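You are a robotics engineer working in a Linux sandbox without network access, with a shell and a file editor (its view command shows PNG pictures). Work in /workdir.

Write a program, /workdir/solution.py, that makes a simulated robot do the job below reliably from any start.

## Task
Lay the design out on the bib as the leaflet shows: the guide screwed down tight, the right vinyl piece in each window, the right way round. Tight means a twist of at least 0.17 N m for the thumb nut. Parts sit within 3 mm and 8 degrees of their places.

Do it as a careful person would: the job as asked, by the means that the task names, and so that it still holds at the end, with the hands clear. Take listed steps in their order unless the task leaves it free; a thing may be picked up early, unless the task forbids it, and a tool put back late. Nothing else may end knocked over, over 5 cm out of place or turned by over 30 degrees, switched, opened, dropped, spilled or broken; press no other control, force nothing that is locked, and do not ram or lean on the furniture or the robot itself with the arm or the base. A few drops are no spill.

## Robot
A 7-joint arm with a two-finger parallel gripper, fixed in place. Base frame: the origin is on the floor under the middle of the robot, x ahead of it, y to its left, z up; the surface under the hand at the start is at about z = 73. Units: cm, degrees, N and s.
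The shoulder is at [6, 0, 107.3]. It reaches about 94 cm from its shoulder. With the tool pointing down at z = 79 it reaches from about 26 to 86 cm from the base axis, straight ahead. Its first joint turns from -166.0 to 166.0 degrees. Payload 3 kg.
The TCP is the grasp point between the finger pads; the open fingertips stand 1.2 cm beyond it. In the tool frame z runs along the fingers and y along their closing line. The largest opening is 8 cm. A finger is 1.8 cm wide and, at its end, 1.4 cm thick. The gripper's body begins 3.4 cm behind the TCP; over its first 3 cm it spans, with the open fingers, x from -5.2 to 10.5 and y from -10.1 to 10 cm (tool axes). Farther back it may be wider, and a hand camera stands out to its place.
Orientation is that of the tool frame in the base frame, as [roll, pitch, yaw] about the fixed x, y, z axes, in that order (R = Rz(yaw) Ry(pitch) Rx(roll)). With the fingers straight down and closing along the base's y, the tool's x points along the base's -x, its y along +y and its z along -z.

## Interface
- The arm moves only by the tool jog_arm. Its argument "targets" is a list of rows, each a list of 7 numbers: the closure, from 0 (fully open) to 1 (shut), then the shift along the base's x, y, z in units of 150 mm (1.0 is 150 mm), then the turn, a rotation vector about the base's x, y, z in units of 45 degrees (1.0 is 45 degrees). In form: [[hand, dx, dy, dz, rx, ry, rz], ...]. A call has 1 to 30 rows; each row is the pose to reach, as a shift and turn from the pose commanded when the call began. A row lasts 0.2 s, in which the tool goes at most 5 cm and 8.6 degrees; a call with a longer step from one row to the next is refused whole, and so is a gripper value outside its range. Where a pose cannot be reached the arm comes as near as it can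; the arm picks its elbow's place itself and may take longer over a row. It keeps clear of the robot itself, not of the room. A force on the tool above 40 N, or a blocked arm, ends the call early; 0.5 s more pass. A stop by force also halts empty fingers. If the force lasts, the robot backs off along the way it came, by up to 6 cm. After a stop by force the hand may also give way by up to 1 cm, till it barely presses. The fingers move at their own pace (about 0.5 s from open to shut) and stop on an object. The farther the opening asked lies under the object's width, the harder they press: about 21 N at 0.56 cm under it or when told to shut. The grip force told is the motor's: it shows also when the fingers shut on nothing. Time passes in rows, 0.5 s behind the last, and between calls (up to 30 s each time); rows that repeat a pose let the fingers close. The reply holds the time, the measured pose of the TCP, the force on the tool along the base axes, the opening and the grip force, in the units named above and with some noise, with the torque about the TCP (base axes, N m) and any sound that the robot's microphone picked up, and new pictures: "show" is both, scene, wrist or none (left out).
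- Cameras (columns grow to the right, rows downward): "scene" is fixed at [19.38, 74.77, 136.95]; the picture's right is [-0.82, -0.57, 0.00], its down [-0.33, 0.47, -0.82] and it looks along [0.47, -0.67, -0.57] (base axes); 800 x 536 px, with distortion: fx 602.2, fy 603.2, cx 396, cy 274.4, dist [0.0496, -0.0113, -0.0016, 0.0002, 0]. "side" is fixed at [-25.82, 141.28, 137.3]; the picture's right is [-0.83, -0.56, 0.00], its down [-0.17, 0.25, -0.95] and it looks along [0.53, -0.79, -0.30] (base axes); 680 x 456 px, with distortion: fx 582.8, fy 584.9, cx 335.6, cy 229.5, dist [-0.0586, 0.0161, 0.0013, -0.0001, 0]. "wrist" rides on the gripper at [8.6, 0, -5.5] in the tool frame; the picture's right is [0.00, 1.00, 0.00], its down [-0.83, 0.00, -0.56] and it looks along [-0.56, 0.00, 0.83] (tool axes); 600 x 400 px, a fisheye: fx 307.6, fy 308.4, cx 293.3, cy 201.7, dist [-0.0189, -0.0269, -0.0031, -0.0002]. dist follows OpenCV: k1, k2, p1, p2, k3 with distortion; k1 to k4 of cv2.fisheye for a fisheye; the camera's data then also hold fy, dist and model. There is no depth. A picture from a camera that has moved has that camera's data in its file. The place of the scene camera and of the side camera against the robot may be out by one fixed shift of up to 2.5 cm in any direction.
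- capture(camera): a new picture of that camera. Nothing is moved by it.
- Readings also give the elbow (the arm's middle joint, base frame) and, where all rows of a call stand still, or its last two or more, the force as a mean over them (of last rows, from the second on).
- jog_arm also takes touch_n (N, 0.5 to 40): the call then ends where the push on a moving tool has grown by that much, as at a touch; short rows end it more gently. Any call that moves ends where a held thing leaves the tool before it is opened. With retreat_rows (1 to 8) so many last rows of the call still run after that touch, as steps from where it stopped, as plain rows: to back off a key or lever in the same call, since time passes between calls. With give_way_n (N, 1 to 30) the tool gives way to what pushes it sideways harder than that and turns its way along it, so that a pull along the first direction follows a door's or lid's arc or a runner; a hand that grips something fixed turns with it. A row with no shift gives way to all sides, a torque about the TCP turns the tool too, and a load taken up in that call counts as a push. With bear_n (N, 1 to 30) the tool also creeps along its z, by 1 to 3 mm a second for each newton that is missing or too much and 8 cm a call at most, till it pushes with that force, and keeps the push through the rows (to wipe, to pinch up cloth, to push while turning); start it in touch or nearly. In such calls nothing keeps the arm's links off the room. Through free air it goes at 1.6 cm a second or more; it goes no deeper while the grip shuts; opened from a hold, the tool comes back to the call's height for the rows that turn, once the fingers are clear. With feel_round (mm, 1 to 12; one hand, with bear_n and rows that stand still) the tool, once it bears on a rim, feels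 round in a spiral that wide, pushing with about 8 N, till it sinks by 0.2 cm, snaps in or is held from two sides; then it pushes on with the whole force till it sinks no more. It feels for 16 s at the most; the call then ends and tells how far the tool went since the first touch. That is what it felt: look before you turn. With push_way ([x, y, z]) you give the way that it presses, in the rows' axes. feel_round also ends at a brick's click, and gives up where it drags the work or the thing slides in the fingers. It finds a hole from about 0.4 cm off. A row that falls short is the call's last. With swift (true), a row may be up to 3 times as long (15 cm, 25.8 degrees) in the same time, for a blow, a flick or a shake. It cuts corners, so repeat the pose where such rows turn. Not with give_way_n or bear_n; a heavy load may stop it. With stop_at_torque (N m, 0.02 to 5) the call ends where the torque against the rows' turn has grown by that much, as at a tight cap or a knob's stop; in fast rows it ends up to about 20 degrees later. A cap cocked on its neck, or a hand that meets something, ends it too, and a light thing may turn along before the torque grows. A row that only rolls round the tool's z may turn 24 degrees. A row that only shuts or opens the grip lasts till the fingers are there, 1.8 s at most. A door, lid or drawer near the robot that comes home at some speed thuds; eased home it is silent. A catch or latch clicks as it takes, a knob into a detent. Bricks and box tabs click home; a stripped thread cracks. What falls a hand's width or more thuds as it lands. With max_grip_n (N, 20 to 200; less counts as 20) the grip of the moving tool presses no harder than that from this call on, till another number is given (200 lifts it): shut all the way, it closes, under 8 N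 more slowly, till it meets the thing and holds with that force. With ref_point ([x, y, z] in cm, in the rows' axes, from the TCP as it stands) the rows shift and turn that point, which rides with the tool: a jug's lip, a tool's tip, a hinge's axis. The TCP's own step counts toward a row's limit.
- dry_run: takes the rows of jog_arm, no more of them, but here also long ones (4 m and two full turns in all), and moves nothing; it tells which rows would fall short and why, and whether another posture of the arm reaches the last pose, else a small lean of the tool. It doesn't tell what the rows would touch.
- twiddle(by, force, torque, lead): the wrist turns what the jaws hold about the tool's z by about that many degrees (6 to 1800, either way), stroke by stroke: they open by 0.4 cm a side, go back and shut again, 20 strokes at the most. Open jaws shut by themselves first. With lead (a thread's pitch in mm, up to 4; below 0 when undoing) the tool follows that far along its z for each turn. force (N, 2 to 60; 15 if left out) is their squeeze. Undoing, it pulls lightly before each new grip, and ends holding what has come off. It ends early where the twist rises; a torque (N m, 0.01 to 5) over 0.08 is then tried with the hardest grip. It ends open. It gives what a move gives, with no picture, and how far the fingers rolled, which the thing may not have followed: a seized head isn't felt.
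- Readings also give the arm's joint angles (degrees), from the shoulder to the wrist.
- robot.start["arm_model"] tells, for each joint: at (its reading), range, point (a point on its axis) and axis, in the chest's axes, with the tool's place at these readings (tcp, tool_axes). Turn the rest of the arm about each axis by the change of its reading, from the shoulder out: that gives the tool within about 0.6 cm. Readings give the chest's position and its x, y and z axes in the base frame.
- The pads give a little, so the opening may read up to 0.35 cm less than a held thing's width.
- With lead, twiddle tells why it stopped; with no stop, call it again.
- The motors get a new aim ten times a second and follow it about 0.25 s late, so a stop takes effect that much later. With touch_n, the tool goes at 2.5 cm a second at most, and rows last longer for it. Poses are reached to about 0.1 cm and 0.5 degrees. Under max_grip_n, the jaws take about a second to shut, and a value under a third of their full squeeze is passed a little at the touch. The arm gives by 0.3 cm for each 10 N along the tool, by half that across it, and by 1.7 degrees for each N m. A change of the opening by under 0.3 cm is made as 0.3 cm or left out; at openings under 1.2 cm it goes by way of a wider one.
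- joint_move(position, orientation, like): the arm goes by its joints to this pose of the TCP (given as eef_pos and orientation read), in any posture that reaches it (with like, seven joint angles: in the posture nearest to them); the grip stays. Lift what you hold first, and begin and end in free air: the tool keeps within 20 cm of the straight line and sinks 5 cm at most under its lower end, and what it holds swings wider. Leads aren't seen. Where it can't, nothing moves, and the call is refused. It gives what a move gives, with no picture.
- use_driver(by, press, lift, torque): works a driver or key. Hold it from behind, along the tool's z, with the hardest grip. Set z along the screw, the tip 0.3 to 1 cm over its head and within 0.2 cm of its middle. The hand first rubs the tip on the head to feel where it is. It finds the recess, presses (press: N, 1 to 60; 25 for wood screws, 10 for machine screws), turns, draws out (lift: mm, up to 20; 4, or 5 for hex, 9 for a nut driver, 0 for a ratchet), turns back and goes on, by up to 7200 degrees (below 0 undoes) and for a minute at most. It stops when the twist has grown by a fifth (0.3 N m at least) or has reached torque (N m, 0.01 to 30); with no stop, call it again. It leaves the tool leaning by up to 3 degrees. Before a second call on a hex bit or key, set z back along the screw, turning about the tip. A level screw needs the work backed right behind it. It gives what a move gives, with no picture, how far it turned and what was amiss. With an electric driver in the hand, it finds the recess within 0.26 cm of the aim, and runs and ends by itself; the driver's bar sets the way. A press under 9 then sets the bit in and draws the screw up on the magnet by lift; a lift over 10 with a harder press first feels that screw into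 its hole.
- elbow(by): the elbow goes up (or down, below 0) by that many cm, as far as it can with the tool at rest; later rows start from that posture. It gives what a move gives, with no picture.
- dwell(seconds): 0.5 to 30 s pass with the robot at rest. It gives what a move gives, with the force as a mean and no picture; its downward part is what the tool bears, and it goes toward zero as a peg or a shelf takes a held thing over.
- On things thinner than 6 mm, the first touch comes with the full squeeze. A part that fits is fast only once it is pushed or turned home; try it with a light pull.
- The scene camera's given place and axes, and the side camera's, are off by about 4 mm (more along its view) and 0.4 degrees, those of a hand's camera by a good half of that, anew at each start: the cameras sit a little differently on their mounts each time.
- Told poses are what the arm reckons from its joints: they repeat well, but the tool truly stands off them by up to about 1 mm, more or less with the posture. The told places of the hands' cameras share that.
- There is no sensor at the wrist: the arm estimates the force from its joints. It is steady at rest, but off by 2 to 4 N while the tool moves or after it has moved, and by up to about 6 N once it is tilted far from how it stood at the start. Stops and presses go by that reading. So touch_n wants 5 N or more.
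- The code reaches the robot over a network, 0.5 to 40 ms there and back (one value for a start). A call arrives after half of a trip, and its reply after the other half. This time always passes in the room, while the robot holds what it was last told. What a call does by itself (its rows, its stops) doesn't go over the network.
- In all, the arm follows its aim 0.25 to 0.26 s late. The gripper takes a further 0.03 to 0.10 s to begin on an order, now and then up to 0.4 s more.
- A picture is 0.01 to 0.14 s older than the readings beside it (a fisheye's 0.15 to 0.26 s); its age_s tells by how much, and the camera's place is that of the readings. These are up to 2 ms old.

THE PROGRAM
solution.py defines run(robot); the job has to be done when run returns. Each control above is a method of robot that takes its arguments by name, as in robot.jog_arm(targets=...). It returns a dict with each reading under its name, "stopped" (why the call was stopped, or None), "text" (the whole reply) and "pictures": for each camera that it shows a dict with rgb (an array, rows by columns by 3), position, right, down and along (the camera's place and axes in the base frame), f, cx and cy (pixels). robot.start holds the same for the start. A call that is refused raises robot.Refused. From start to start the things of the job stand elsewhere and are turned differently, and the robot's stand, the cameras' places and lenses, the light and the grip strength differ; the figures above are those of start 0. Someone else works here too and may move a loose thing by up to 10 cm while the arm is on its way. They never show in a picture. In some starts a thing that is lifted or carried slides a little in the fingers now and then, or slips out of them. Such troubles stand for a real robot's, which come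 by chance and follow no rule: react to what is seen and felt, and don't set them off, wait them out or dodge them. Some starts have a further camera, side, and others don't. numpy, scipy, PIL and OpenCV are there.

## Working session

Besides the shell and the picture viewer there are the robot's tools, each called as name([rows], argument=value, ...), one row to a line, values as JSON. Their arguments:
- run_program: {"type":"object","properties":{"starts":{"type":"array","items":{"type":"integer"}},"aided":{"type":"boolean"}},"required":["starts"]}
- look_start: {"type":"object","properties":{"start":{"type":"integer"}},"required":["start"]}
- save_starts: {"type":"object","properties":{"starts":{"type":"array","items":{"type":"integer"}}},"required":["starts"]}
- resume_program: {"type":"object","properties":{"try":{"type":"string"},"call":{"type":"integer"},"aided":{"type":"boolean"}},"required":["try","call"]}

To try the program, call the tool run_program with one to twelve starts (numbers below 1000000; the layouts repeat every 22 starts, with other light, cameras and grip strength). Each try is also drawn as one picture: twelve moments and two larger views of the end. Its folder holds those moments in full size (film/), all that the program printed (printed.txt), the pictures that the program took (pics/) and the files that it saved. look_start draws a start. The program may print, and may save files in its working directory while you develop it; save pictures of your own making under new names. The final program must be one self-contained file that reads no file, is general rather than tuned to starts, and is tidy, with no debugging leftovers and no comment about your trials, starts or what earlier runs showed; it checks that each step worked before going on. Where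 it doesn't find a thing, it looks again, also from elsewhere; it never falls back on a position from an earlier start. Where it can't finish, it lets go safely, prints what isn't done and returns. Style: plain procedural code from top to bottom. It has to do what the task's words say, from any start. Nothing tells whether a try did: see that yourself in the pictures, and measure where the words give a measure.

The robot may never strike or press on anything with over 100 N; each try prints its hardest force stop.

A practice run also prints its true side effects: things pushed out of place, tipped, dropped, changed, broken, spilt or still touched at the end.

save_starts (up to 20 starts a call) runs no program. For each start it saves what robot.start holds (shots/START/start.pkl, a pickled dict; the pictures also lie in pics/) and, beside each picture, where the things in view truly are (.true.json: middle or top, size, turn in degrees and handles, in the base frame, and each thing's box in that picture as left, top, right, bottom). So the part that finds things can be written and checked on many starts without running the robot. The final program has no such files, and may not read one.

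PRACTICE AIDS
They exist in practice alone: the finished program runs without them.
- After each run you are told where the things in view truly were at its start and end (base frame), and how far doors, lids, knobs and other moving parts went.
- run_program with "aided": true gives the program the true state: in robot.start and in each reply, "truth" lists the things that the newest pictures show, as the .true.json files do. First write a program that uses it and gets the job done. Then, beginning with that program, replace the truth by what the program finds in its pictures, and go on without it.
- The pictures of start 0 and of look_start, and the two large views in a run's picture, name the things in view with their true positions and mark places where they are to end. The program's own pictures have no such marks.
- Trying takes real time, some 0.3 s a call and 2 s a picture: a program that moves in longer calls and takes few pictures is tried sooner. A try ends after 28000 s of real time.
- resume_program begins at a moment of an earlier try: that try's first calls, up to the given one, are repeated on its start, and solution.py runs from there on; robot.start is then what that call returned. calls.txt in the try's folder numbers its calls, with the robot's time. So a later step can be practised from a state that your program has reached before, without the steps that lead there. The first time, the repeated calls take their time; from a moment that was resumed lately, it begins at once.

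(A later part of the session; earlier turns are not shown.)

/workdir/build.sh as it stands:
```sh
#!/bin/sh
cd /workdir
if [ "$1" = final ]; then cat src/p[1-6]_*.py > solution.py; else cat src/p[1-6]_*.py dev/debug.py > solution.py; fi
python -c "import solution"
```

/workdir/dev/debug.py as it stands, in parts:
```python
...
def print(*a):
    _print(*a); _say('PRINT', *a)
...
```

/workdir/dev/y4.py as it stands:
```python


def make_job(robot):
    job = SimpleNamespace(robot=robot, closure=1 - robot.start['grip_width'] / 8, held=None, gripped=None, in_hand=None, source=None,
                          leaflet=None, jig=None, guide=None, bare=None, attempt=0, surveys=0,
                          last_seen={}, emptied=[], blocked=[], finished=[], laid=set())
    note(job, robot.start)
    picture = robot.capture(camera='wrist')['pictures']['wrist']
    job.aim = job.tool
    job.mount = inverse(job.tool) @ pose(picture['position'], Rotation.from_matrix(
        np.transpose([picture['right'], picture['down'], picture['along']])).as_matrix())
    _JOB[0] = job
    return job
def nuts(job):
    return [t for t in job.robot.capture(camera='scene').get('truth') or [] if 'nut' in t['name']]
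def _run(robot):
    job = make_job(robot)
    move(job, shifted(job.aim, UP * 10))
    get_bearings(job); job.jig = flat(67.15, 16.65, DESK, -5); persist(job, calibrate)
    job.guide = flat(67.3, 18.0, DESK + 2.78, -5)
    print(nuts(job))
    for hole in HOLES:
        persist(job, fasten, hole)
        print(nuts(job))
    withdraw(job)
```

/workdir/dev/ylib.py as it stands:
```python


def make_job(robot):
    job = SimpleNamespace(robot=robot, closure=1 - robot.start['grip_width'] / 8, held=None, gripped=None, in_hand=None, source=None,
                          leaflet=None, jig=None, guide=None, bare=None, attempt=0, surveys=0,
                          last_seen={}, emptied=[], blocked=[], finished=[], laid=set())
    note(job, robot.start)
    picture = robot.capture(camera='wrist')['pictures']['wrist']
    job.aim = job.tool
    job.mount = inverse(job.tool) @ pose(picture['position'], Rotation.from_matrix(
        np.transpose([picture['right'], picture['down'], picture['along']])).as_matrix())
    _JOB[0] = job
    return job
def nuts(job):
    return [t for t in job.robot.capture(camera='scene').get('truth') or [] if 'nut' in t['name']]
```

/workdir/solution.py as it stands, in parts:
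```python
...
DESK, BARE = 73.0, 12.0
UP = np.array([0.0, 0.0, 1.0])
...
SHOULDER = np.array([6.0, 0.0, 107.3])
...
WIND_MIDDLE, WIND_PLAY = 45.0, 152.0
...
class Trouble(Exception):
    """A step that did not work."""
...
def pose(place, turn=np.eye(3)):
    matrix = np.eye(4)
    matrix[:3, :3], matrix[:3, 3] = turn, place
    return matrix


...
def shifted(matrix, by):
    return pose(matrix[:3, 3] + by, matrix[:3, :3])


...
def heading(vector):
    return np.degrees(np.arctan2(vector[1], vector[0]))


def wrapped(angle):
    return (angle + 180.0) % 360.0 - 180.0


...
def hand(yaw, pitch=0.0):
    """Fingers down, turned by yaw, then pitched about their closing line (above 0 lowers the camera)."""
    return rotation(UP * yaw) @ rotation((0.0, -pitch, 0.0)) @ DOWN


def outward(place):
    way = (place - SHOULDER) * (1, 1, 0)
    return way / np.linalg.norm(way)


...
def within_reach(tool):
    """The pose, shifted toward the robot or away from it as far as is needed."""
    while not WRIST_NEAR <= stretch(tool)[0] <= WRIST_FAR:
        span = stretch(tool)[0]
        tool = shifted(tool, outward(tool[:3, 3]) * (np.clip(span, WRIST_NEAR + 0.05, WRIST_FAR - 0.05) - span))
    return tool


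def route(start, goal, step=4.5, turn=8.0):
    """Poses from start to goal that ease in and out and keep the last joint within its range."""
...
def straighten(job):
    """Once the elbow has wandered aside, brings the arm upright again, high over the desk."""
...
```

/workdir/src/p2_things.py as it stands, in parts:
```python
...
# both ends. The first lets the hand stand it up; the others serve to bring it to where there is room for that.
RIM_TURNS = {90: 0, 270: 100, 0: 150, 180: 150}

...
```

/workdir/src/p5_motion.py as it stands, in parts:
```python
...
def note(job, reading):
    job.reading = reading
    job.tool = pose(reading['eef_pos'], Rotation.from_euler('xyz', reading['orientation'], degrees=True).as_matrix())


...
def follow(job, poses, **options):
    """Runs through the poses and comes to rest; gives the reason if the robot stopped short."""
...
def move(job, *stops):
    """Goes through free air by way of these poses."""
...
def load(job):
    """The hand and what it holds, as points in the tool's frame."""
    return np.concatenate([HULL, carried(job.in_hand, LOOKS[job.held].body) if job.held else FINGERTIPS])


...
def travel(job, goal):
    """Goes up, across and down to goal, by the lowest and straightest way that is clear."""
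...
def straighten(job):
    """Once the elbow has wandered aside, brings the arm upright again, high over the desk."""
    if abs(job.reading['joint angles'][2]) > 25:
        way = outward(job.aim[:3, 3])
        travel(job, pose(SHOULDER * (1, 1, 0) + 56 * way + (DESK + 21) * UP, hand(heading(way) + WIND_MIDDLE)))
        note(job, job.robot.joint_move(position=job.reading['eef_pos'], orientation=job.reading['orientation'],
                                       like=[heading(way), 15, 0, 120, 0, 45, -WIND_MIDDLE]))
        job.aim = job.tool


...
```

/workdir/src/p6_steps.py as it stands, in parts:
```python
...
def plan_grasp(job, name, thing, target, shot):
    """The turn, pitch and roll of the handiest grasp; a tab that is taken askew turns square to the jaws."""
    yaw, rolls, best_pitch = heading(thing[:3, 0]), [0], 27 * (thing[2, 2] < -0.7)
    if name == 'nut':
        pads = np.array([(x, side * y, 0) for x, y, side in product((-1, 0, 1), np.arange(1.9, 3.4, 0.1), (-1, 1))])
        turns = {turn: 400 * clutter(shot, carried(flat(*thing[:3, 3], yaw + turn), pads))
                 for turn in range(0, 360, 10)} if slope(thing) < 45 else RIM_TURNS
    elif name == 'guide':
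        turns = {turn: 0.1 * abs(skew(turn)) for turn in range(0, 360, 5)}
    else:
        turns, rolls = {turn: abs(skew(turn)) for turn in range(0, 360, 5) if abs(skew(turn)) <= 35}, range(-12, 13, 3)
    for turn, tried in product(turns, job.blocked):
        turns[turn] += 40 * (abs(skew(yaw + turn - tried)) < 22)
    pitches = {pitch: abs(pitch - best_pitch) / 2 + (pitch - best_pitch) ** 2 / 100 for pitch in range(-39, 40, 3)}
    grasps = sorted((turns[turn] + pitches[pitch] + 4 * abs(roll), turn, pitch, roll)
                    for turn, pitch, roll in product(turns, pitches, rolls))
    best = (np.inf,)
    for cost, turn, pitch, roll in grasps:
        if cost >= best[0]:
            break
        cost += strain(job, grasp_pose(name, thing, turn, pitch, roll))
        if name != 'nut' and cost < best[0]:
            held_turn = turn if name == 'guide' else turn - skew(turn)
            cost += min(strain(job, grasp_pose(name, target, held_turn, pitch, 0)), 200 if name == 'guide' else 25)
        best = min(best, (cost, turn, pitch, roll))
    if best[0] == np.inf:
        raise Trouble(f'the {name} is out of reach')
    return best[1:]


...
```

```bash
cd /workdir && awk '/PLAN nut/{f=1} f{print; n++} n>62{exit}' runs/055_start307/trace.txt | cut -c1-230 | awk '!/check_hold 1 q/ || c++<10'
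```

```text
  PLAN nut (180, 9, 0)
#25 call 116 _run>fasten>take_nut>pick_up [  80.56   33.13   81.26 -180.      9.   -165.1 ] w 3.33 q3 -9.8
     fit nut_o measure 1 q 0.88 [  80.75   32.41   74.48   88.9     0.12 -163.91] d [-0.16  0.01  0.18] [0.49 0.17 0.95]
     fit nut_o pick_up 2 q 0.85 [  80.94   32.45   74.28   88.76    0.15 -163.6 ] d [ 0.02  0.05 -0.02] [0.64 0.18 1.25]
#26 call 119 _run>fasten>take_nut>pick_up [  80.55   33.17   77.69 -180.      9.   -163.8 ] w 3.33 q3 -9.0
     fit nut_o measure 1 q 0.81 [  80.86   32.46   74.32   88.16    0.29 -162.53] d [-0.08  0.01  0.04] [0.61 0.04 1.07]
     fit nut_o pick_up 3 q 0.85 [  80.92   32.46   74.28   88.46    0.14 -163.08] d [-0.01  0.01 -0.  ] [0.28 0.1  0.52]
  creep DOWN  [-0.05  0.05 -0.03] [ 0.    0.   -0.22] [-0.22, -1.65, 0.49]
#27 call 124 _run>fasten>take_nut>pick_up>check_hold [  80.47   33.21   76.67 -180.      9.   -163.3 ] w 1.39 q3 -8.7
     fit nut_o check_hold 1 q 0.53 [ -0.08  -0.68   0.93 -89.92   9.01   0.09] d [0.   0.12 0.01] [0.22 0.01 0.3 ]
     fit nut_o check_hold 1 q 0.67 [  0.18  -0.67   0.79 -89.56   9.31   0.4 ] d [ 0.26  0.13 -0.13] [0.57 0.31 0.55]
     fit nut_o check_hold 1 q 0.67 [  0.18  -0.67   0.79 -89.56   9.31   0.4 ] d [ 0.26  0.13 -0.13] [0.57 0.31 0.55]
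     fit nut_o check_hold 1 q 0.67 [  0.18  -0.67   0.79 -89.56  13.32   0.43] d [ 0.2   0.13 -0.13] [0.58 0.32 0.54]
     fit nut_o check_hold 1 q 0.67 [  0.18  -0.67   0.79 -89.54   5.31   0.36] d [ 0.32  0.13 -0.12] [0.57 0.31 0.55]
     fit nut_o check_hold 1 q 0.67 [  0.19  -0.67   0.78 -89.57  18.33   0.48] d [ 0.13  0.13 -0.14] [0.57 0.33 0.54]
     fit nut_o check_hold 1 q 0.69 [  0.17  -0.67   0.79 -89.53   0.31   0.32] d [ 0.4   0.13 -0.1 ] [0.57 0.31 0.55]
     fit nut_o check_hold 1 q 0.65 [  0.19  -0.68   0.78 -89.57  25.35   0.55] d [ 0.02  0.12 -0.13] [0.58 0.35 0.54]
     fit nut_o check_hold 1 q 0.73 [  0.16  -0.67   0.8  -89.5   -6.69   0.25] d [ 0.5   0.13 -0.06] [0.57 0.31 0.56]
     fit nut_o check_hold 1 q 0.71 [  0.16  -0.67   0.8  -89.55   9.19   0.4 ] d [ 0.25  0.13 -0.42] [0.58 0.19 0.55]
#28 call 127 _run>fasten>take_nut>turn_over>bare_place>look_at [  32.67   21.94   99.97  179.9     0.2  -139.9 ] w 1.39 q3 -4.8
#29 call 128 _run>fasten>take_nut>turn_over>bare_place>check_hold [  32.67   21.94   99.97  179.9     0.2  -139.9 ] w 1.39 q3 -4.8
#30 call 131 _run>fasten>take_nut>turn_over>put>check_hold [  40.18   35.32   77.47  179.9     0.2  -179.1 ] w 1.39 q3 3.5
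  creep   [ 0.03 -0.   -0.01] [ 0.1  -0.2   0.32] [0.33, -0.65, -0.14]
#31 call 133 _run>fasten>take_nut>turn_over>put>check_hold [  40.17   35.33   75.91  179.9     0.2  -179.1 ] w 1.39 q3 3.0
  creep   [-0.01 -0.02  0.03] [-0.22  0.19 -0.17] [0.9, -1.01, -0.92]
  creep DOWN  [ 0.05 -0.01  0.08] [ 0.09 -0.3  -0.17] [0.74, -0.32, 2.26]
#32 call 141 _run>fasten>take_nut>pick_up>find>look_at [  41.96   36.43   84.83  179.9   -10.3  -134.7 ] w 7.99 q3 12.1
     fit nut_o likeliest_lie 1 q 0.51 [40.12 35.81 73.25  0.76 -0.04 -0.09] d [ 0.12  0.31 -0.05] [ 0.76 -0.05 -0.09]
     fit nut_o likeliest_lie 1 q 0.50 [  40.15   35.87   74.61 -179.5    -0.59   -0.04] d [ 0.15  0.37 -0.05] [ 0.5  -0.59 -0.04]
     fit nut_o likeliest_lie 1 q 0.56 [40.12 36.03 75.23 88.68 -0.02 -6.54] d [ 0.12 -0.27  0.72] [-1.32  0.05 -6.54]
     fit nut_o likeliest_lie 1 q 0.63 [39.97 36.29 74.42 88.77 -0.19  3.97] d [ 0.37  0.1  -0.09] [ -1.13  -0.54 -26.03]
     fit nut_o likeliest_lie 1 q 0.32 [39.74 36.32 73.6  89.88  0.01 40.01] d [ 0.43  0.43 -0.91] [ -0.09  -0.08 -19.99]
     fit nut_o likeliest_lie 1 q 0.27 [39.61 35.75 74.74 91.75  0.01 79.66] d [0.41 0.25 0.23] [  0.14   1.74 -10.34]
     fit nut_o likeliest_lie 1 q 0.30 [ 39.3   34.61  75.05  92.16   0.   132.88] d [-0.01 -0.48  0.54] [-1.29  1.74 12.88]
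     fit nut_o likeliest_lie 1 q 0.49 [ 39.9   34.64  73.89  90.35  -0.01 168.16] d [ 0.3  -0.17 -0.62] [-0.33  0.13 18.16]
     fit nut_o likeliest_lie 1 q 0.92 [  40.04   34.61   74.41   89.16    0.11 -179.78] d [ 0.04 -0.09 -0.1 ] [ 0.84 -0.11  0.22]
     fit nut_o likeliest_lie 1 q 0.40 [  40.35   34.52   74.41   89.21    0.02 -160.  ] d [-0.05 -0.28 -0.1 ] [  0.72   0.31 -10.  ]
     fit nut_o likeliest_lie 1 q 0.30 [  41.11   35.1    72.92   87.02    0.   -138.58] d [ 0.42 -0.   -1.59] [  1.9    2.32 -18.58]
     fit nut_o likeliest_lie 1 q 0.38 [ 41.01  35.78  74.24  89.9   -0.04 -87.97] d [ 0.21  0.28 -0.27] [-0.05  0.1   2.03]
     fit nut_o likeliest_lie 1 q 0.44 [ 40.58  36.16  74.14  89.27   0.   -35.81] d [-0.11  0.26 -0.37] [-0.49  0.55 24.19]
     fit nut_o likeliest_lie 1 q 0.51 [ 40.22  36.2   74.36  90.02   0.   -10.11] d [-0.18  0.01 -0.15] [ 0.01 -0.   19.89]
     fit nut_o measure 1 q 0.92 [  40.04   34.61   74.41   89.04    0.22 -179.78] d [-0.  0. -0.] [ 0.13 -0.11  0.  ]
#33 call 144 _run>fasten>take_nut>pick_up>tell_ends>look_at [ 40.11  37.04  81.21 179.9   11.6  -90.1 ] w 7.99 q3 22.7
     fit nut_o tell_ends 2 q 0.84 [40.04 36.36 74.29 89.89 -0.94  0.6 ] d [ 0.01  0.02 -0.15] [-1.06 -0.73  0.37]
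```

```bash
cd /workdir && awk '/#33 call/{f=1} f{print; n++} n>42{exit}' runs/055_start307/trace.txt | cut -c1-230 | awk '!/check_hold 1 q/ || c++<4'; python - <<'EOF'
import pickle
L=pickle.load(open('/workdir/runs/055_start307/log.pkl','rb'))
for k in range(31,len(L)): print(k, L[k]['tag'][-30:], L[k]['read']['elbow'], L[k]['read']['joint angles'])
EOF
```

```text
#33 call 144 _run>fasten>take_nut>pick_up>tell_ends>look_at [ 40.11  37.04  81.21 179.9   11.6  -90.1 ] w 7.99 q3 22.7
     fit nut_o tell_ends 2 q 0.84 [40.04 36.36 74.29 89.89 -0.94  0.6 ] d [ 0.01  0.02 -0.15] [-1.06 -0.73  0.37]
  RING 0.112
     fit nut_o measure 2 q 0.88 [  40.06   34.63   74.29   89.7     1.61 -179.58] d [-0.  0.  0.] [ 0.41 -0.67 -0.18]
  PLAN nut (90, -39, 0)
#34 call 149 _run>fasten>take_nut>pick_up [  40.08   34.65   81.46 -179.5   -39.4    89.8 ] w 3.33 q3 35.0
     fit nut_o measure 1 q 0.68 [  40.1    34.65   74.45   90.64    1.63 -178.38] d [0.04 0.01 0.16] [-0.94 -0.04  1.18]
     fit nut_o pick_up 2 q 0.80 [  40.08   34.63   74.3    90.02    1.63 -179.23] d [ 0.02 -0.    0.01] [-0.31 -0.02  0.35]
#35 call 154 _run>fasten>take_nut>pick_up [  40.11   34.7    77.94 -179.8   -39.5    90.5 ] w 3.33 q3 70.5
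     fit nut_o measure 1 q 0.78 [  40.11   34.66   74.4    89.75    1.53 -179.54] d [0.03 0.03 0.1 ] [ 0.26  0.11 -0.31]
     fit nut_o pick_up 3 q 0.77 [  40.08   34.64   74.29   89.9     1.64 -179.5 ] d [ 0.01  0.   -0.02] [ 0.11 -0.01 -0.27]
  creep DOWN  [-0.07  0.02 -0.05] [ 0.1  0.  -0. ] [1.54, 0.7, 1.05]
#36 call 159 _run>fasten>take_nut>pick_up>check_hold [ 40.03  34.73  76.85 180.   -39.1   90.5 ] w 2.38 q3 68.8
     fit nut_o check_hold 1 q 0.86 [ -0.72   0.     0.76 -51.18  -0.13 -89.84] d [-0.01  0.   -0.01] [-0.13  0.28  0.16]
     fit nut_o check_hold 1 q 0.86 [ -0.77   0.     0.8  -51.69  -0.26 -89.67] d [-0.06  0.    0.03] [-0.27  0.78  0.33]
  TEXT ['out of reach, approached as far as the arm can: row 14 (row 14: joint 5, 6 at its end (1 is at the shoulder); short by 0.1 cm and 9.0 degrees)']
  !! call 162 _run>fasten>take_nut>turn_over>put>travel>move None [-0.13 -0.05  0.13] None w 2.31 [53.1 54.9]
  TEXT ['out of reach, approached as far as the arm can: row 2 (row 2: joint 5, 6 at its end (1 is at the shoulder); short by 0.1 cm and 5.0 degrees)']
  !! call 163 _run>fasten>take_nut>turn_over>put>travel>move None [-0.15 -0.05  0.2 ] None w 2.31 [53.1 55.2]
  TEXT ['out of reach, approached as far as the arm can: row 2 (row 2: joint 5, 6 at its end (1 is at the shoulder); short by 0.1 cm and 5.0 degrees)']
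PRINT Mishap: the arm does not get there.
  POSTURE elbow [-18.0, 47.7, 61.0, 129.9, 115.6, -6.0, -1.3]
  !! call 167 _run>let_go>creep>creep stopped in row 15: the force on the tool changed by as much  [-0.09  0.02  0.09] None w 2.31 [ 36.5 145.8]
  creep DOWN STOP [-0.09  0.02  0.09] [-0.1  -0.16 -0.23] None
  !! call 173 _run>fasten>find_stud>inspect>look_at>straighten>travel>move None [-3.68 -3.69 -0.01] None w 7.99 [47.1  7.2]
  TEXT ['out of reach, approached as far as the arm can: row 9 (row 9: joint 7 at its end (1 is at the shoulder); short by 0.3 cm and 9.0 degrees)']
  !! call 174 _run>fasten>find_stud>inspect>look_at>straighten>travel>move None [-3.87 -3.86  0.02] None w 7.99 [47.8  0. ]
  TEXT ['out of reach, approached as far as the arm can: row 2 (row 2: joint 7 at its end (1 is at the shoulder); short by 0.3 cm and 7.0 degrees)']
  !! call 175 _run>fasten>find_stud>inspect>look_at>straighten>travel>move None [-3.85 -3.83  0.07] None w 7.99 [47.8  0. ]
  TEXT ['out of reach, approached as far as the arm can: row 2 (row 2: joint 7 at its end (1 is at the shoulder); short by 0.2 cm and 7.0 degrees)']
PRINT Mishap: the arm does not get there.
  !! call 177 _run>fasten>find_stud>inspect>look_at>straighten>travel>move None [-3.87 -3.81  0.02] None w 7.99 [47.8  0. ]
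  TEXT ['out of reach, approached as far as the arm can: row 2 (row 2: joint 7 at its end (1 is at the shoulder); short by 0.2 cm and 7.0 degrees)']
  !! call 178 _run>fasten>find_stud>inspect>look_at>straighten>travel>move None [-3.73 -3.85 -0.1 ] None w 7.99 [47.8  0. ]
  TEXT ['out of reach, approached as far as the arm can: row 2 (row 2: joint 7 at its end (1 is at the shoulder); short by 0.3 cm and 7.0 degrees)']
  !! call 179 _run>fasten>find_stud>inspect>look_at>straighten>travel>move None [-3.72 -3.71  0.  ] None w 7.99 [47.8  0. ]
  TEXT ['out of reach, approached as far as the arm can: row 2 (row 2: joint 7 at its end (1 is at the shoulder); short by 0.2 cm and 7.0 degrees)']
PRINT Mishap: the arm does not get there.
  !! call 181 _run>fasten>find_stud>inspect>look_at>straighten>travel>move None [-3.66 -3.79 -0.12] None w 7.99 [47.8  0. ]
  TEXT ['out of reach, approached as far as the arm can: row 2 (row 2: joint 7 at its end (1 is at the shoulder); short by 0.3 cm and 7.0 degrees)']
  !! call 182 _run>fasten>find_stud>inspect>look_at>straighten>travel>move None [-3.58 -3.66 -0.06] None w 7.99 [47.8  0. ]
  TEXT ['out of reach, approached as far as the arm can: row 2 (row 2: joint 7 at its end (1 is at the shoulder); short by 0.2 cm and 7.0 degrees)']
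  !! call 183 _run>fasten>find_stud>inspect>look_at>straighten>travel>move None [-3.6  -3.62 -0.04] None w 7.99 [47.8  0. ]
31 e_nut>turn_over>put>check_hold [22.1, 15.12, 131.38] [42.0, 27.9, 3.0, 136.6, -5.7, 15.4, 49.3]
32 >take_nut>pick_up>find>look_at [20.39, 11.5, 134.29] [33.1, 19.8, 12.1, 127.3, -5.8, 43.8, 4.1]
33 _nut>pick_up>tell_ends>look_at [22.21, 10.0, 133.81] [22.1, 21.8, 22.7, 141.2, 1.8, 10.7, -48.9]
34 _run>fasten>take_nut>pick_up [32.3, -1.78, 126.5] [-14.3, 41.4, 35.0, 138.8, -79.9, -16.5, -177.6]
35 _run>fasten>take_nut>pick_up [36.12, -7.21, 117.69] [-28.0, 65.9, 70.5, 138.3, 68.5, -22.8, 34.2]
36 en>take_nut>pick_up>check_hold [36.4, -6.91, 116.89] [-27.1, 67.0, 68.8, 138.6, 63.9, -23.4, 37.7]
```

```bash
cd /workdir && python - <<'EOF'
def sub(path, old, new):
    s = open(path).read()
    assert s.count(old) == 1, (path, old, s.count(old))
    open(path, 'w').write(s.replace(old, new))
sub('src/p2_things.py', "RIM_TURNS = {90: 0, 270: 100, 0: 150, 180: 150}", "RIM_TURNS = {90: 0, 270: 10, 0: 12, 180: 12}")
sub('src/p6_steps.py', "else RIM_TURNS", "else dict(RIM_TURNS)")
sub('src/p5_motion.py', '''    """Once the elbow has wandered aside, brings the arm upright again, high over the desk."""
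    if abs(job.reading['joint angles'][2]) > 25:
        way = outward(job.aim[:3, 3])
        travel(job, pose(SHOULDER * (1, 1, 0) + 56 * way + (DESK + 21) * UP, hand(heading(way) + WIND_MIDDLE)))
        note(job, job.robot.joint_move(position=job.reading['eef_pos'], orientation=job.reading['orientation'],
                                       like=[heading(way), 15, 0, 120, 0, 45, -WIND_MIDDLE]))
''', '''    """Once the elbow has wandered aside or the wrist has bent back, brings the arm upright, high over the desk."""
    if abs(job.reading['joint angles'][2]) > 25 or job.reading['joint angles'][5] < 0:
        way = outward(job.aim[:3, 3])
        travel(job, pose(SHOULDER * (1, 1, 0) + 56 * way + (DESK + 21) * UP, job.aim[:3, :3]))
        note(job, job.robot.joint_move(position=job.reading['eef_pos'],
                                       orientation=[180, 0, wrapped(heading(-way) + WIND_MIDDLE)],
                                       like=[heading(way), 15, 0, 120, 0, 45, -WIND_MIDDLE]))
''')
EOF
./build.sh; python - <<'EOF'
import solution as S, numpy as np
from scipy.spatial.transform import Rotation as R
way=np.array([.8,.6,0]); print(np.allclose(R.from_euler('xyz',[180,0,S.wrapped(S.heading(-way)+45)],degrees=True).as_matrix(), S.hand(S.heading(way)+45)))
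EOF
cat dev/y4.py >> solution.py; python -c "import solution"; awk 'length>120' src/*.py; grep -n "joint_move\|jog_arm" runs/055_start307/calls.txt | sed -n '1p;$p'; wc -l runs/055_start307/calls.txt
```

```text
True
1:1 1.5 s jog_arm
583:583 1262.4 s jog_arm
583 runs/055_start307/calls.txt
```

resume_program(try="runs/054_start307", call=384, aided=true)

```text
start 307: the program ran to its end; ended at 1534 s after 270 calls; force stops 0; side effects: none; picture: runs/056_start307/film.png
truly, at the start (base frame, cm): pressing jig middle [67.2, 16.6, 75.0], turned -5.0 degrees; vinyl letter middle [38.0, -15.1, 74.0], turned -1.0 degrees; vinyl letter middle [59.5, -6.1, 74.5], turned -179.0 degrees; vinyl heart motif middle [80.3, -3.3, 74.5], turned 116.0 degrees; vinyl letter middle [82.4, -18.8, 74.5], turned 176.0 degrees; vinyl letter middle [73.6, -5.8, 74.5], turned -98.0 degrees; vinyl diamond motif middle [76.9, -19.2, 74.5], turned -88.0 degrees; vinyl letter middle [80.9, -9.9, 74.5], turned 137.0 degrees; vinyl flower motif middle [67.6, -14.6, 74.5], turned -175.0 degrees; placement guide middle [70.0, 55.1, 75.0], turned -180.0 degrees; thumb nut middle [55.1, 36.8, 73.7], turned -106.0 degrees; thumb nut middle [69.2, 44.5, 74.2], turned -178.0 degrees
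truly, at the end (base frame, cm): pressing jig middle [67.1, 16.6, 75.0], turned -5.0 degrees; vinyl letter middle [38.0, -15.1, 74.0], turned -1.0 degrees; vinyl letter middle [59.5, -6.1, 74.5], turned -179.0 degrees; vinyl heart motif middle [80.3, -3.3, 74.5], turned 116.0 degrees; vinyl letter middle [82.4, -18.8, 74.5], turned 176.0 degrees; vinyl letter middle [73.6, -5.8, 74.5], turned -98.0 degrees; vinyl diamond motif middle [76.9, -19.2, 74.5], turned -88.0 degrees; vinyl letter middle [80.9, -9.9, 74.5], turned 137.0 degrees; vinyl flower motif middle [67.6, -14.6, 74.5], turned -175.0 degrees; placement guide middle [67.3, 18.0, 76.9], turned -5.0 degrees; thumb nut middle [56.6, 13.1, 76.5], turned 147.0 degrees; thumb nut middle [76.9, 11.3, 76.5], turned 66.0 degrees; vinyl star motif middle [59.2, -13.0, 74.5], turned -98.0 degrees; transfer tray middle [70.0, -13.0, 73.6], turned -90.0 degrees; vinyl ring motif middle [66.4, -20.2, 74.5], turned -85.0 degrees
[{'name': 'thumb nut', 'centre': [56.6, 13.0, 76.5], 'size': [2.5, 2.5, 1.4], 'yaw': 148.0, 'tilt': 0, 'foot_top_z': [75.8, 77.2]}, {'name': 'thumb nut', 'centre': [80.8, 33.0, 74.3], 'size': [2.5, 2.5, 1.4], 'yaw': 15.0, 'tilt': 90, 'foot_top_z': [72.9, 75.6]}]
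[{'name': 'thumb nut', 'centre': [56.6, 13.1, 76.5], 'size': [2.5, 2.5, 1.4], 'yaw': 147.0, 'tilt': 0, 'foot_top_z': [75.8, 77.2]}, {'name': 'thumb nut', 'centre': [80.8, 33.0, 74.3], 'size': [2.5, 2.5, 1.4], 'yaw': 15.0, 'tilt': 90, 'foot_top_z': [72.9, 75.6]}]
[{'name': 'thumb nut', 'centre': [56.6, 13.1, 76.5], 'size': [2.5, 2.5, 1.4], 'yaw': 147.0, 'tilt': 0, 'foot_top_z': [75.8, 77.2]}, {'name': 'thumb nut', 'centre': [76.9, 11.3, 76.5], 'size': [2.5, 2.5, 1.4], 'yaw': 66.0, 'tilt': 0, 'foot_top_z': [75.8, 77.2]}]
```

resume_program(try="runs/055_start307", call=555, aided=true)

```text
start 307: the program ran to its end; ended at 1934 s after 192 calls; force stops 0; side effects: none; picture: runs/057_start307/film.png
truly, at the start (base frame, cm): pressing jig middle [67.2, 16.6, 75.0], turned -5.0 degrees; vinyl letter middle [38.0, -15.1, 74.0], turned -1.0 degrees; vinyl letter middle [59.5, -6.1, 74.5], turned -179.0 degrees; vinyl heart motif middle [80.3, -3.3, 74.5], turned 116.0 degrees; vinyl letter middle [82.4, -18.8, 74.5], turned 176.0 degrees; vinyl letter middle [73.6, -5.8, 74.5], turned -98.0 degrees; vinyl diamond motif middle [76.9, -19.2, 74.5], turned -88.0 degrees; vinyl letter middle [80.9, -9.9, 74.5], turned 137.0 degrees; vinyl flower motif middle [67.6, -14.6, 74.5], turned -175.0 degrees; placement guide middle [70.0, 55.1, 75.0], turned -180.0 degrees; thumb nut middle [55.1, 36.8, 73.7], turned -106.0 degrees; thumb nut middle [69.2, 44.5, 74.2], turned -178.0 degrees
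truly, at the end (base frame, cm): pressing jig middle [67.0, 16.6, 75.0], turned -5.0 degrees; vinyl letter middle [38.0, -15.1, 74.0], turned -1.0 degrees; vinyl letter middle [59.5, -6.1, 74.5], turned -179.0 degrees; vinyl heart motif middle [80.3, -3.3, 74.5], turned 116.0 degrees; vinyl letter middle [82.4, -18.8, 74.5], turned 176.0 degrees; vinyl letter middle [73.6, -5.8, 74.5], turned -98.0 degrees; vinyl diamond motif middle [76.9, -19.2, 74.5], turned -88.0 degrees; vinyl letter middle [80.9, -9.9, 74.5], turned 137.0 degrees; vinyl flower motif middle [67.6, -14.6, 74.5], turned -175.0 degrees; placement guide middle [67.2, 18.0, 76.9], turned -6.0 degrees; thumb nut middle [56.4, 13.1, 76.5], turned 142.0 degrees; thumb nut middle [76.8, 11.2, 76.5], turned -10.0 degrees; vinyl star motif middle [59.2, -13.0, 74.5], turned -98.0 degrees; transfer tray middle [70.0, -13.0, 73.6], turned -90.0 degrees; vinyl ring motif middle [66.4, -20.2, 74.5], turned -85.0 degrees
[{'name': 'thumb nut', 'centre': [56.6, 13.1, 76.5], 'size': [2.5, 2.5, 1.4], 'yaw': 146.0, 'tilt': 0, 'foot_top_z': [75.8, 77.2]}, {'name': 'thumb nut', 'centre': [40.5, 33.6, 73.7], 'size': [2.5, 2.5, 1.4], 'yaw': 44.0, 'tilt': 0, 'foot_top_z': [73.0, 74.4]}]
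[{'name': 'thumb nut', 'centre': [56.5, 13.1, 76.5], 'size': [2.5, 2.5, 1.4], 'yaw': 142.0, 'tilt': 0, 'foot_top_z': [75.8, 77.2]}, {'name': 'thumb nut', 'centre': [40.5, 33.6, 73.7], 'size': [2.5, 2.5, 1.4], 'yaw': 44.0, 'tilt': 0, 'foot_top_z': [73.0, 74.4]}]
[{'name': 'thumb nut', 'centre': [56.4, 13.1, 76.5], 'size': [2.5, 2.5, 1.4], 'yaw': 142.0, 'tilt': 0, 'foot_top_z': [75.8, 77.2]}, {'name': 'thumb nut', 'centre': [76.8, 11.2, 76.5], 'size': [2.5, 2.5, 1.4], 'yaw': -10.0, 'tilt': 0, 'foot_top_z': [75.8, 77.2]}]
```

```bash
cd /workdir && grep -E "POSTURE|!!|TEXT|PRINT M" runs/057_start307/trace.txt | head -12 | cut -c1-200; echo; grep -E "POSTURE|!!|TEXT|PRINT M|PLAN" runs/056_start307/trace.txt | head -30 | cut -c1-200; head -3 runs/057_start307/trace.txt | cut -c1-200
```

```text
  POSTURE joint_move [-22.1, 19.4, 67.3, 136.6, 53.9, 15.1, 77.6]
  POSTURE joint_move [-4.9, 21.1, -37.4, 114.4, 3.4, 59.9, -43.6]
  POSTURE joint_move [-5.0, 22.1, 38.1, 113.0, -6.2, 62.4, 36.0]
  POSTURE joint_move [-3.6, 17.4, -26.9, 116.8, 3.4, 56.3, -32.0]
  POSTURE joint_move [-28.5, 19.3, 41.4, 119.1, 1.4, 52.6, -115.4]
  !! call 142 _run>fasten>put>creep>creep stopped in row 9: the force on the tool changed by as much a [-0.02  0.01 -0.03] [0.01, -0.61, -0.55] w 2.38 [63.7  0.4]

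  POSTURE joint_move [-16.1, 18.8, -25.3, 114.5, -1.9, 59.9, -39.9]
  POSTURE joint_move [-4.8, 22.3, 37.9, 112.7, -6.2, 62.4, 36.1]
  POSTURE joint_move [-3.8, 17.5, -26.7, 116.6, 3.3, 56.5, -32.1]
  POSTURE joint_move [-29.3, 19.3, 42.1, 119.5, 1.2, 51.9, -115.1]
  PLAN nut (180, 9, 0)
  PLAN nut (270, 0, 0)
  PLAN nut (90, 0, 0)
  PLAN nut (90, 0, 0)
  !! call 220 _run>fasten>put>creep>creep stopped in row 8: the force on the tool changed by as much a [-0.04  0.   -0.01] None w 2.41 [63.6  0.7]
  POSTURE joint_move [-22.1, 19.4, 67.3, 136.6, 53.9, 15.1, 77.6]
#0 call 9 _run>get_bearings>survey [  42.01  -33.02  100.04  179.9   -14.8  -179.9 ] w 7.99 q3 -37.5
  POSTURE joint_move [-4.9, 21.1, -37.4, 114.4, 3.4, 59.9, -43.6]
```

```bash
cd /workdir && ./build.sh && cat dev/ylib.py >> solution.py && cat >> solution.py <<'EOF'
def _run(robot):
    job = make_job(robot)
    for (x, y, z, yaw, pitch), like in (((40, 35, 86, 270, -39), [-27, 67, 69, 138, 64, -23, 38]), ((40, 35, 86, 270, -39), [-14, 41, 35, 139, -80, -16, -177]),
                       ((38, 6, 86, 50, 24), [118, -44, -119, 170, 32, -32, -92]), ((38, 6, 86, 0, 30), [10, 10, 0, 165, 0, -20, 0]),
                       ((45, -20, 86, 100, 0), [-20, 20, 0, 140, 170, -30, 60]), ((40, 20, 86, -20, -50), [20, 30, 0, 130, 30, 70, 0])):
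        try:
            T = pose((x, y, z), hand(yaw, pitch))
            note(job, robot.joint_move(position=[x, y, z + 4], orientation=Rotation.from_matrix(T[:3, :3]).as_euler('xyz', degrees=True).tolist(), like=like))
            job.aim = job.tool
            before = job.reading['joint angles']
            straighten(job)
            print(before, '->', job.reading['joint angles'], job.reading['eef_pos'])
        except (Trouble, robot.Refused) as e:
            print('FAIL', job.reading['joint angles'], e)
EOF
python -c "import solution"
```

```text
(no output)
```

run_program(starts=[0], aided=true)

```text
start 0: the program ran to its end; ended at 61 s after 23 calls; force stops 0; side effects: none; picture: runs/058_start0/film.png
truly, at the start (base frame, cm): pressing jig middle [67.9, 3.4, 75.0], turned -91.0 degrees; vinyl letter middle [61.5, -17.6, 74.5], turned 168.0 degrees; vinyl letter middle [42.0, -12.1, 74.0], turned -134.0 degrees; vinyl heart motif middle [70.6, -19.9, 74.5], turned -15.0 degrees; vinyl letter middle [82.1, -22.9, 74.5], turned 95.0 degrees; vinyl letter middle [81.6, -35.6, 74.5], turned 39.0 degrees; vinyl diamond motif middle [75.2, -28.4, 74.5], turned 53.0 degrees; vinyl letter middle [82.6, -29.6, 74.5], turned 63.0 degrees; vinyl flower motif middle [67.0, -27.1, 74.5], turned -177.0 degrees; placement guide middle [69.3, 40.9, 75.0], turned -179.0 degrees; thumb nut middle [58.1, 28.6, 74.2], turned 43.0 degrees; thumb nut middle [81.7, 28.6, 74.2], turned -94.0 degrees; vinyl star motif middle [59.2, -28.0, 74.5], turned -98.0 degrees; transfer tray middle [70.0, -28.0, 73.6], turned -90.0 degrees; vinyl ring motif middle [66.4, -35.2, 74.5], turned -85.0 degrees
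truly, at the end (base frame, cm): pressing jig middle [67.9, 3.4, 75.0], turned -91.0 degrees; vinyl letter middle [61.5, -17.6, 74.5], turned 168.0 degrees; vinyl letter middle [42.0, -12.1, 74.0], turned -134.0 degrees; vinyl heart motif middle [70.6, -19.9, 74.5], turned -15.0 degrees; vinyl letter middle [82.1, -22.9, 74.5], turned 95.0 degrees; vinyl letter middle [81.6, -35.6, 74.5], turned 39.0 degrees; vinyl diamond motif middle [75.2, -28.4, 74.5], turned 53.0 degrees; vinyl letter middle [82.6, -29.6, 74.5], turned 63.0 degrees; vinyl flower motif middle [67.0, -27.1, 74.5], turned -177.0 degrees; placement guide middle [69.3, 40.9, 75.0], turned -179.0 degrees; thumb nut middle [58.1, 28.6, 74.2], turned 43.0 degrees; thumb nut middle [81.7, 28.6, 74.2], turned -94.0 degrees; guide tray middle [69.4, 37.8, 73.6], turned -89.0 degrees
[-35.9, 24.2, 81.3, 147.2, 66.5, 6.1, 63.8] -> [44.7, 11.8, 1.2, 124.1, -0.3, 44.1, -44.8] [44.99, 40.16, 93.98]
[-47.1, 49.7, 70.4, 146.7, -70.4, 8.2, -190.2] -> [44.9, 11.8, 0.9, 124.2, -0.2, 43.8, -44.9] [45.03, 40.21, 94.01]
FAIL [140.9, -32.9, -125.0, 108.0, 160.4, -32.9, -208.2] the arm does not get there
[-34.9, -33.0, 76.3, 170.3, 113.9, 12.0, -66.4] -> [10.2, 11.9, 0.5, 123.9, -0.4, 44.2, -44.4] [61.08, 10.36, 93.97]
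[11.5, -1.0, -38.9, 149.0, -1.1, 32.0, -126.4] -> [-27.0, 11.9, -0.1, 124.1, -0.2, 44.1, -44.5] [55.86, -25.55, 93.99]
[25.9, 14.3, -8.7, 130.0, 29.9, 81.2, 19.6] -> [25.9, 14.3, -8.7, 130.0, 29.9, 81.2, 19.6] [39.96, 20.06, 90.01]
```

```bash
cd /workdir && sed -n '/^def _run/,$p' solution.py > dev/y5_body.py && python - <<'EOF'
def sub(path, old, new):
    s = open(path).read()
    assert s.count(old) == 1, (path, old, s.count(old))
    open(path, 'w').write(s.replace(old, new))
sub('src/p5_motion.py', '''        travel(job, pose(SHOULDER * (1, 1, 0) + 56 * way + (DESK + 21) * UP, job.aim[:3, :3]))
        note(job, job.robot.joint_move(position=job.reading['eef_pos'],
''', '''        place = SHOULDER * (1, 1, 0) + 56 * way + (DESK + 21) * UP
        move(job, within_reach(shifted(job.aim, UP * (place[2] - job.aim[2, 3]))))
        if follow(job, route(job.aim, pose(place, job.aim[:3, :3]))):
            raise Trouble('the arm stopped on its way')
        note(job, job.robot.joint_move(position=place.tolist(),
''')
EOF
./build.sh && cat dev/ylib.py dev/y5_body.py >> solution.py && python -c "import solution"; sed -n '/^def straighten/,/^# ---/p' src/p5_motion.py
```

```text
def straighten(job):
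    """Once the elbow has wandered aside or the wrist has bent back, brings the arm upright, high over the desk."""
    if abs(job.reading['joint angles'][2]) > 25 or job.reading['joint angles'][5] < 0:
        way = outward(job.aim[:3, 3])
        place = SHOULDER * (1, 1, 0) + 56 * way + (DESK + 21) * UP
        move(job, within_reach(shifted(job.aim, UP * (place[2] - job.aim[2, 3]))))
        if follow(job, route(job.aim, pose(place, job.aim[:3, :3]))):
            raise Trouble('the arm stopped on its way')
        note(job, job.robot.joint_move(position=place.tolist(),
                                       orientation=[180, 0, wrapped(heading(-way) + WIND_MIDDLE)],
                                       like=[heading(way), 15, 0, 120, 0, 45, -WIND_MIDDLE]))
        job.aim = job.tool


# ---------------------------------------------------------------- looking
```

run_program(starts=[0], aided=true)

```text
start 0: the program ran to its end; ended at 59 s after 22 calls; force stops 0; side effects: none; picture: runs/059_start0/film.png
truly, at the start (base frame, cm): pressing jig middle [67.9, 3.4, 75.0], turned -91.0 degrees; vinyl letter middle [61.5, -17.6, 74.5], turned 168.0 degrees; vinyl letter middle [42.0, -12.1, 74.0], turned -134.0 degrees; vinyl heart motif middle [70.6, -19.9, 74.5], turned -15.0 degrees; vinyl letter middle [82.1, -22.9, 74.5], turned 95.0 degrees; vinyl letter middle [81.6, -35.6, 74.5], turned 39.0 degrees; vinyl diamond motif middle [75.2, -28.4, 74.5], turned 53.0 degrees; vinyl letter middle [82.6, -29.6, 74.5], turned 63.0 degrees; vinyl flower motif middle [67.0, -27.1, 74.5], turned -177.0 degrees; placement guide middle [69.3, 40.9, 75.0], turned -179.0 degrees; thumb nut middle [58.1, 28.6, 74.2], turned 43.0 degrees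; thumb nut middle [81.7, 28.6, 74.2], turned -94.0 degrees; vinyl star motif middle [59.2, -28.0, 74.5], turned -98.0 degrees; transfer tray middle [70.0, -28.0, 73.6], turned -90.0 degrees; vinyl ring motif middle [66.4, -35.2, 74.5], turned -85.0 degrees
truly, at the end (base frame, cm): pressing jig middle [67.9, 3.4, 75.0], turned -91.0 degrees; vinyl letter middle [61.5, -17.6, 74.5], turned 168.0 degrees; vinyl letter middle [42.0, -12.1, 74.0], turned -134.0 degrees; vinyl heart motif middle [70.6, -19.9, 74.5], turned -15.0 degrees; vinyl letter middle [82.1, -22.9, 74.5], turned 95.0 degrees; vinyl letter middle [81.6, -35.6, 74.5], turned 39.0 degrees; vinyl diamond motif middle [75.2, -28.4, 74.5], turned 53.0 degrees; vinyl letter middle [82.6, -29.6, 74.5], turned 63.0 degrees; vinyl flower motif middle [67.0, -27.1, 74.5], turned -177.0 degrees; placement guide middle [69.3, 40.9, 75.0], turned -179.0 degrees; thumb nut middle [58.1, 28.6, 74.2], turned 43.0 degrees; thumb nut middle [81.7, 28.6, 74.2], turned -94.0 degrees; guide tray middle [69.4, 37.8, 73.6], turned -89.0 degrees
[-35.9, 24.2, 81.3, 147.2, 66.5, 6.1, 63.8] -> [45.1, 11.8, 0.8, 124.2, -0.2, 44.0, -44.9] [44.99, 40.15, 93.98]
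[-47.1, 49.7, 70.4, 146.7, -70.0, 8.3, -190.5] -> [44.4, 11.8, 1.4, 124.1, -0.3, 44.0, -44.7] [45.06, 40.12, 94.0]
[90.6, -42.4, -73.3, 159.0, 111.9, -28.9, -155.3] -> [11.3, 12.0, -0.8, 123.9, 0.4, 44.3, -45.2] [61.1, 10.27, 94.0]
[-34.9, -33.3, 76.3, 170.4, 114.4, 12.3, -67.2] -> [10.3, 11.8, 0.2, 124.2, 0.0, 44.0, -45.1] [61.03, 10.19, 93.99]
[9.7, -1.1, -37.1, 149.2, -1.1, 31.6, -126.4] -> [-26.4, 11.7, -0.8, 124.2, 0.0, 43.9, -45.0] [55.79, -25.54, 94.01]
[25.6, 14.4, -8.3, 129.8, 29.8, 81.5, 19.8] -> [25.6, 14.4, -8.3, 129.8, 29.8, 81.5, 19.8] [40.01, 20.04, 90.03]
```

```bash
cd /workdir && grep -h -A1 "STAGED DROP" runs/042_*/trace.txt | grep "STAGED" | grep -vE "guide|nut" | cut -c1-100; python - <<'EOF'
import pickle,glob
for f in sorted(glob.glob('/workdir/runs/042_*/log.pkl')):
    L=pickle.load(open(f,'rb')); seen=set()
    for k,l in enumerate(L):
        for t in l['truth'] or []:
            if 'vinyl' in t['name'] and t.get('tilt',0)>12 and l['held'] is None:
                key=(t['name'],round(t['tilt'],-1))
                if key not in seen: seen.add(key); print(f.split('/')[-2],k,l['tag'][-25:],{a:t[a] for a in ('name','centre','yaw','tilt','foot_top_z')})
EOF
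for s in 2211 2215 2219; do grep -B6 "is not in the fingers" runs/053_start$s/trace.txt | grep "^#\|PRINT\|!!" | cut -c1-140; done
```

```text
  STAGED DROP L source [ 79.17 -30.89  76.46   0.32  -0.23 -57.31]
  STAGED DROP C target [ 59.13   3.87  77.39   0.32   0.49 -11.37]
  STAGED DROP heart target [ 57.99  -2.73  76.98  -0.12   0.11 -11.28]
  STAGED DROP diamond mid [ 68.47 -15.78  79.73  -0.35  -0.08 -11.75]
  STAGED DROP L source [ 80.99 -23.4   76.27   0.13   0.09 -41.93]
  STAGED DROP C target [ 69.91  13.99  76.93  -0.13  -0.05 -97.98]
  STAGED DROP heart target [ 63.54  14.96  76.24  -0.11  -0.22 -98.31]
  STAGED DROP diamond mid [ 70.06  -0.7   79.74  -0.13  -0.09 -97.86]
  STAGED DROP L source [ 80.09 -26.76  76.34   0.06   0.4  151.38]
  STAGED DROP C target [  59.49   -5.69   77.05    0.14    0.4  -178.84]
  STAGED DROP heart target [  58.94    0.44   76.86    0.07   -0.08 -178.72]
  STAGED DROP diamond mid [  64.22  -16.71   79.75   -0.16    0.02 -178.96]
  STAGED DROP L source [ 72.74 -29.01  75.09   0.05  -0.11   6.59]
  STAGED DROP C target [ 70.93   4.18  77.76  -0.1    0.41 -93.21]
  STAGED DROP heart target [ 64.5    4.13  76.89  -0.07   0.01 -92.89]
  STAGED DROP diamond mid [ 74.02 -14.21  79.68  -0.14  -0.07 -93.22]
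042_start212 143 iece>pick_up>find>look_at {'name': 'vinyl diamond motif', 'centre': [68.4, -19.8, 73.6], 'yaw': -7.0, 'tilt': 152, 'foot_top_z': [71.8, 75.4]}
042_start214 135 iece>pick_up>find>look_at {'name': 'vinyl diamond motif', 'centre': [69.4, -3.7, 74.7], 'yaw': -96.0, 'tilt': 36, 'foot_top_z': [73.0, 76.4]}
042_start217 151 iece>pick_up>find>look_at {'name': 'vinyl diamond motif', 'centre': [74.4, -13.0, 75.2], 'yaw': -34.0, 'tilt': 102, 'foot_top_z': [72.6, 77.7]}
#76 call 348 lay_piece>pick_up>check_hold [ 82.18 -25.67  77.12 179.9   -6.1  -15.5 ] w 0.04 q3 17.9
PRINT Mishap: the C is not in the fingers.
#46 call 201 fasten>take_nut>pick_up>check_hold [  63.34   34.08   76.71  179.9     0.1  -119.7 ] w 2.42 q3 8.5
PRINT Mishap: the nut is not in the fingers.
#119 call 506 lay_piece>pick_up>check_hold [  81.85  -30.06   77.34 -179.8    17.8  -140.8 ] w 0.06 q3 -7.9
PRINT Mishap: the heart is not in the fingers.
#86 call 384 lay_piece>pick_up>check_hold [ 48.82 -27.57  76.47 179.8    0.1  178.2 ] w 0.03 q3 -7.3
PRINT Mishap: the K is not in the fingers.
```

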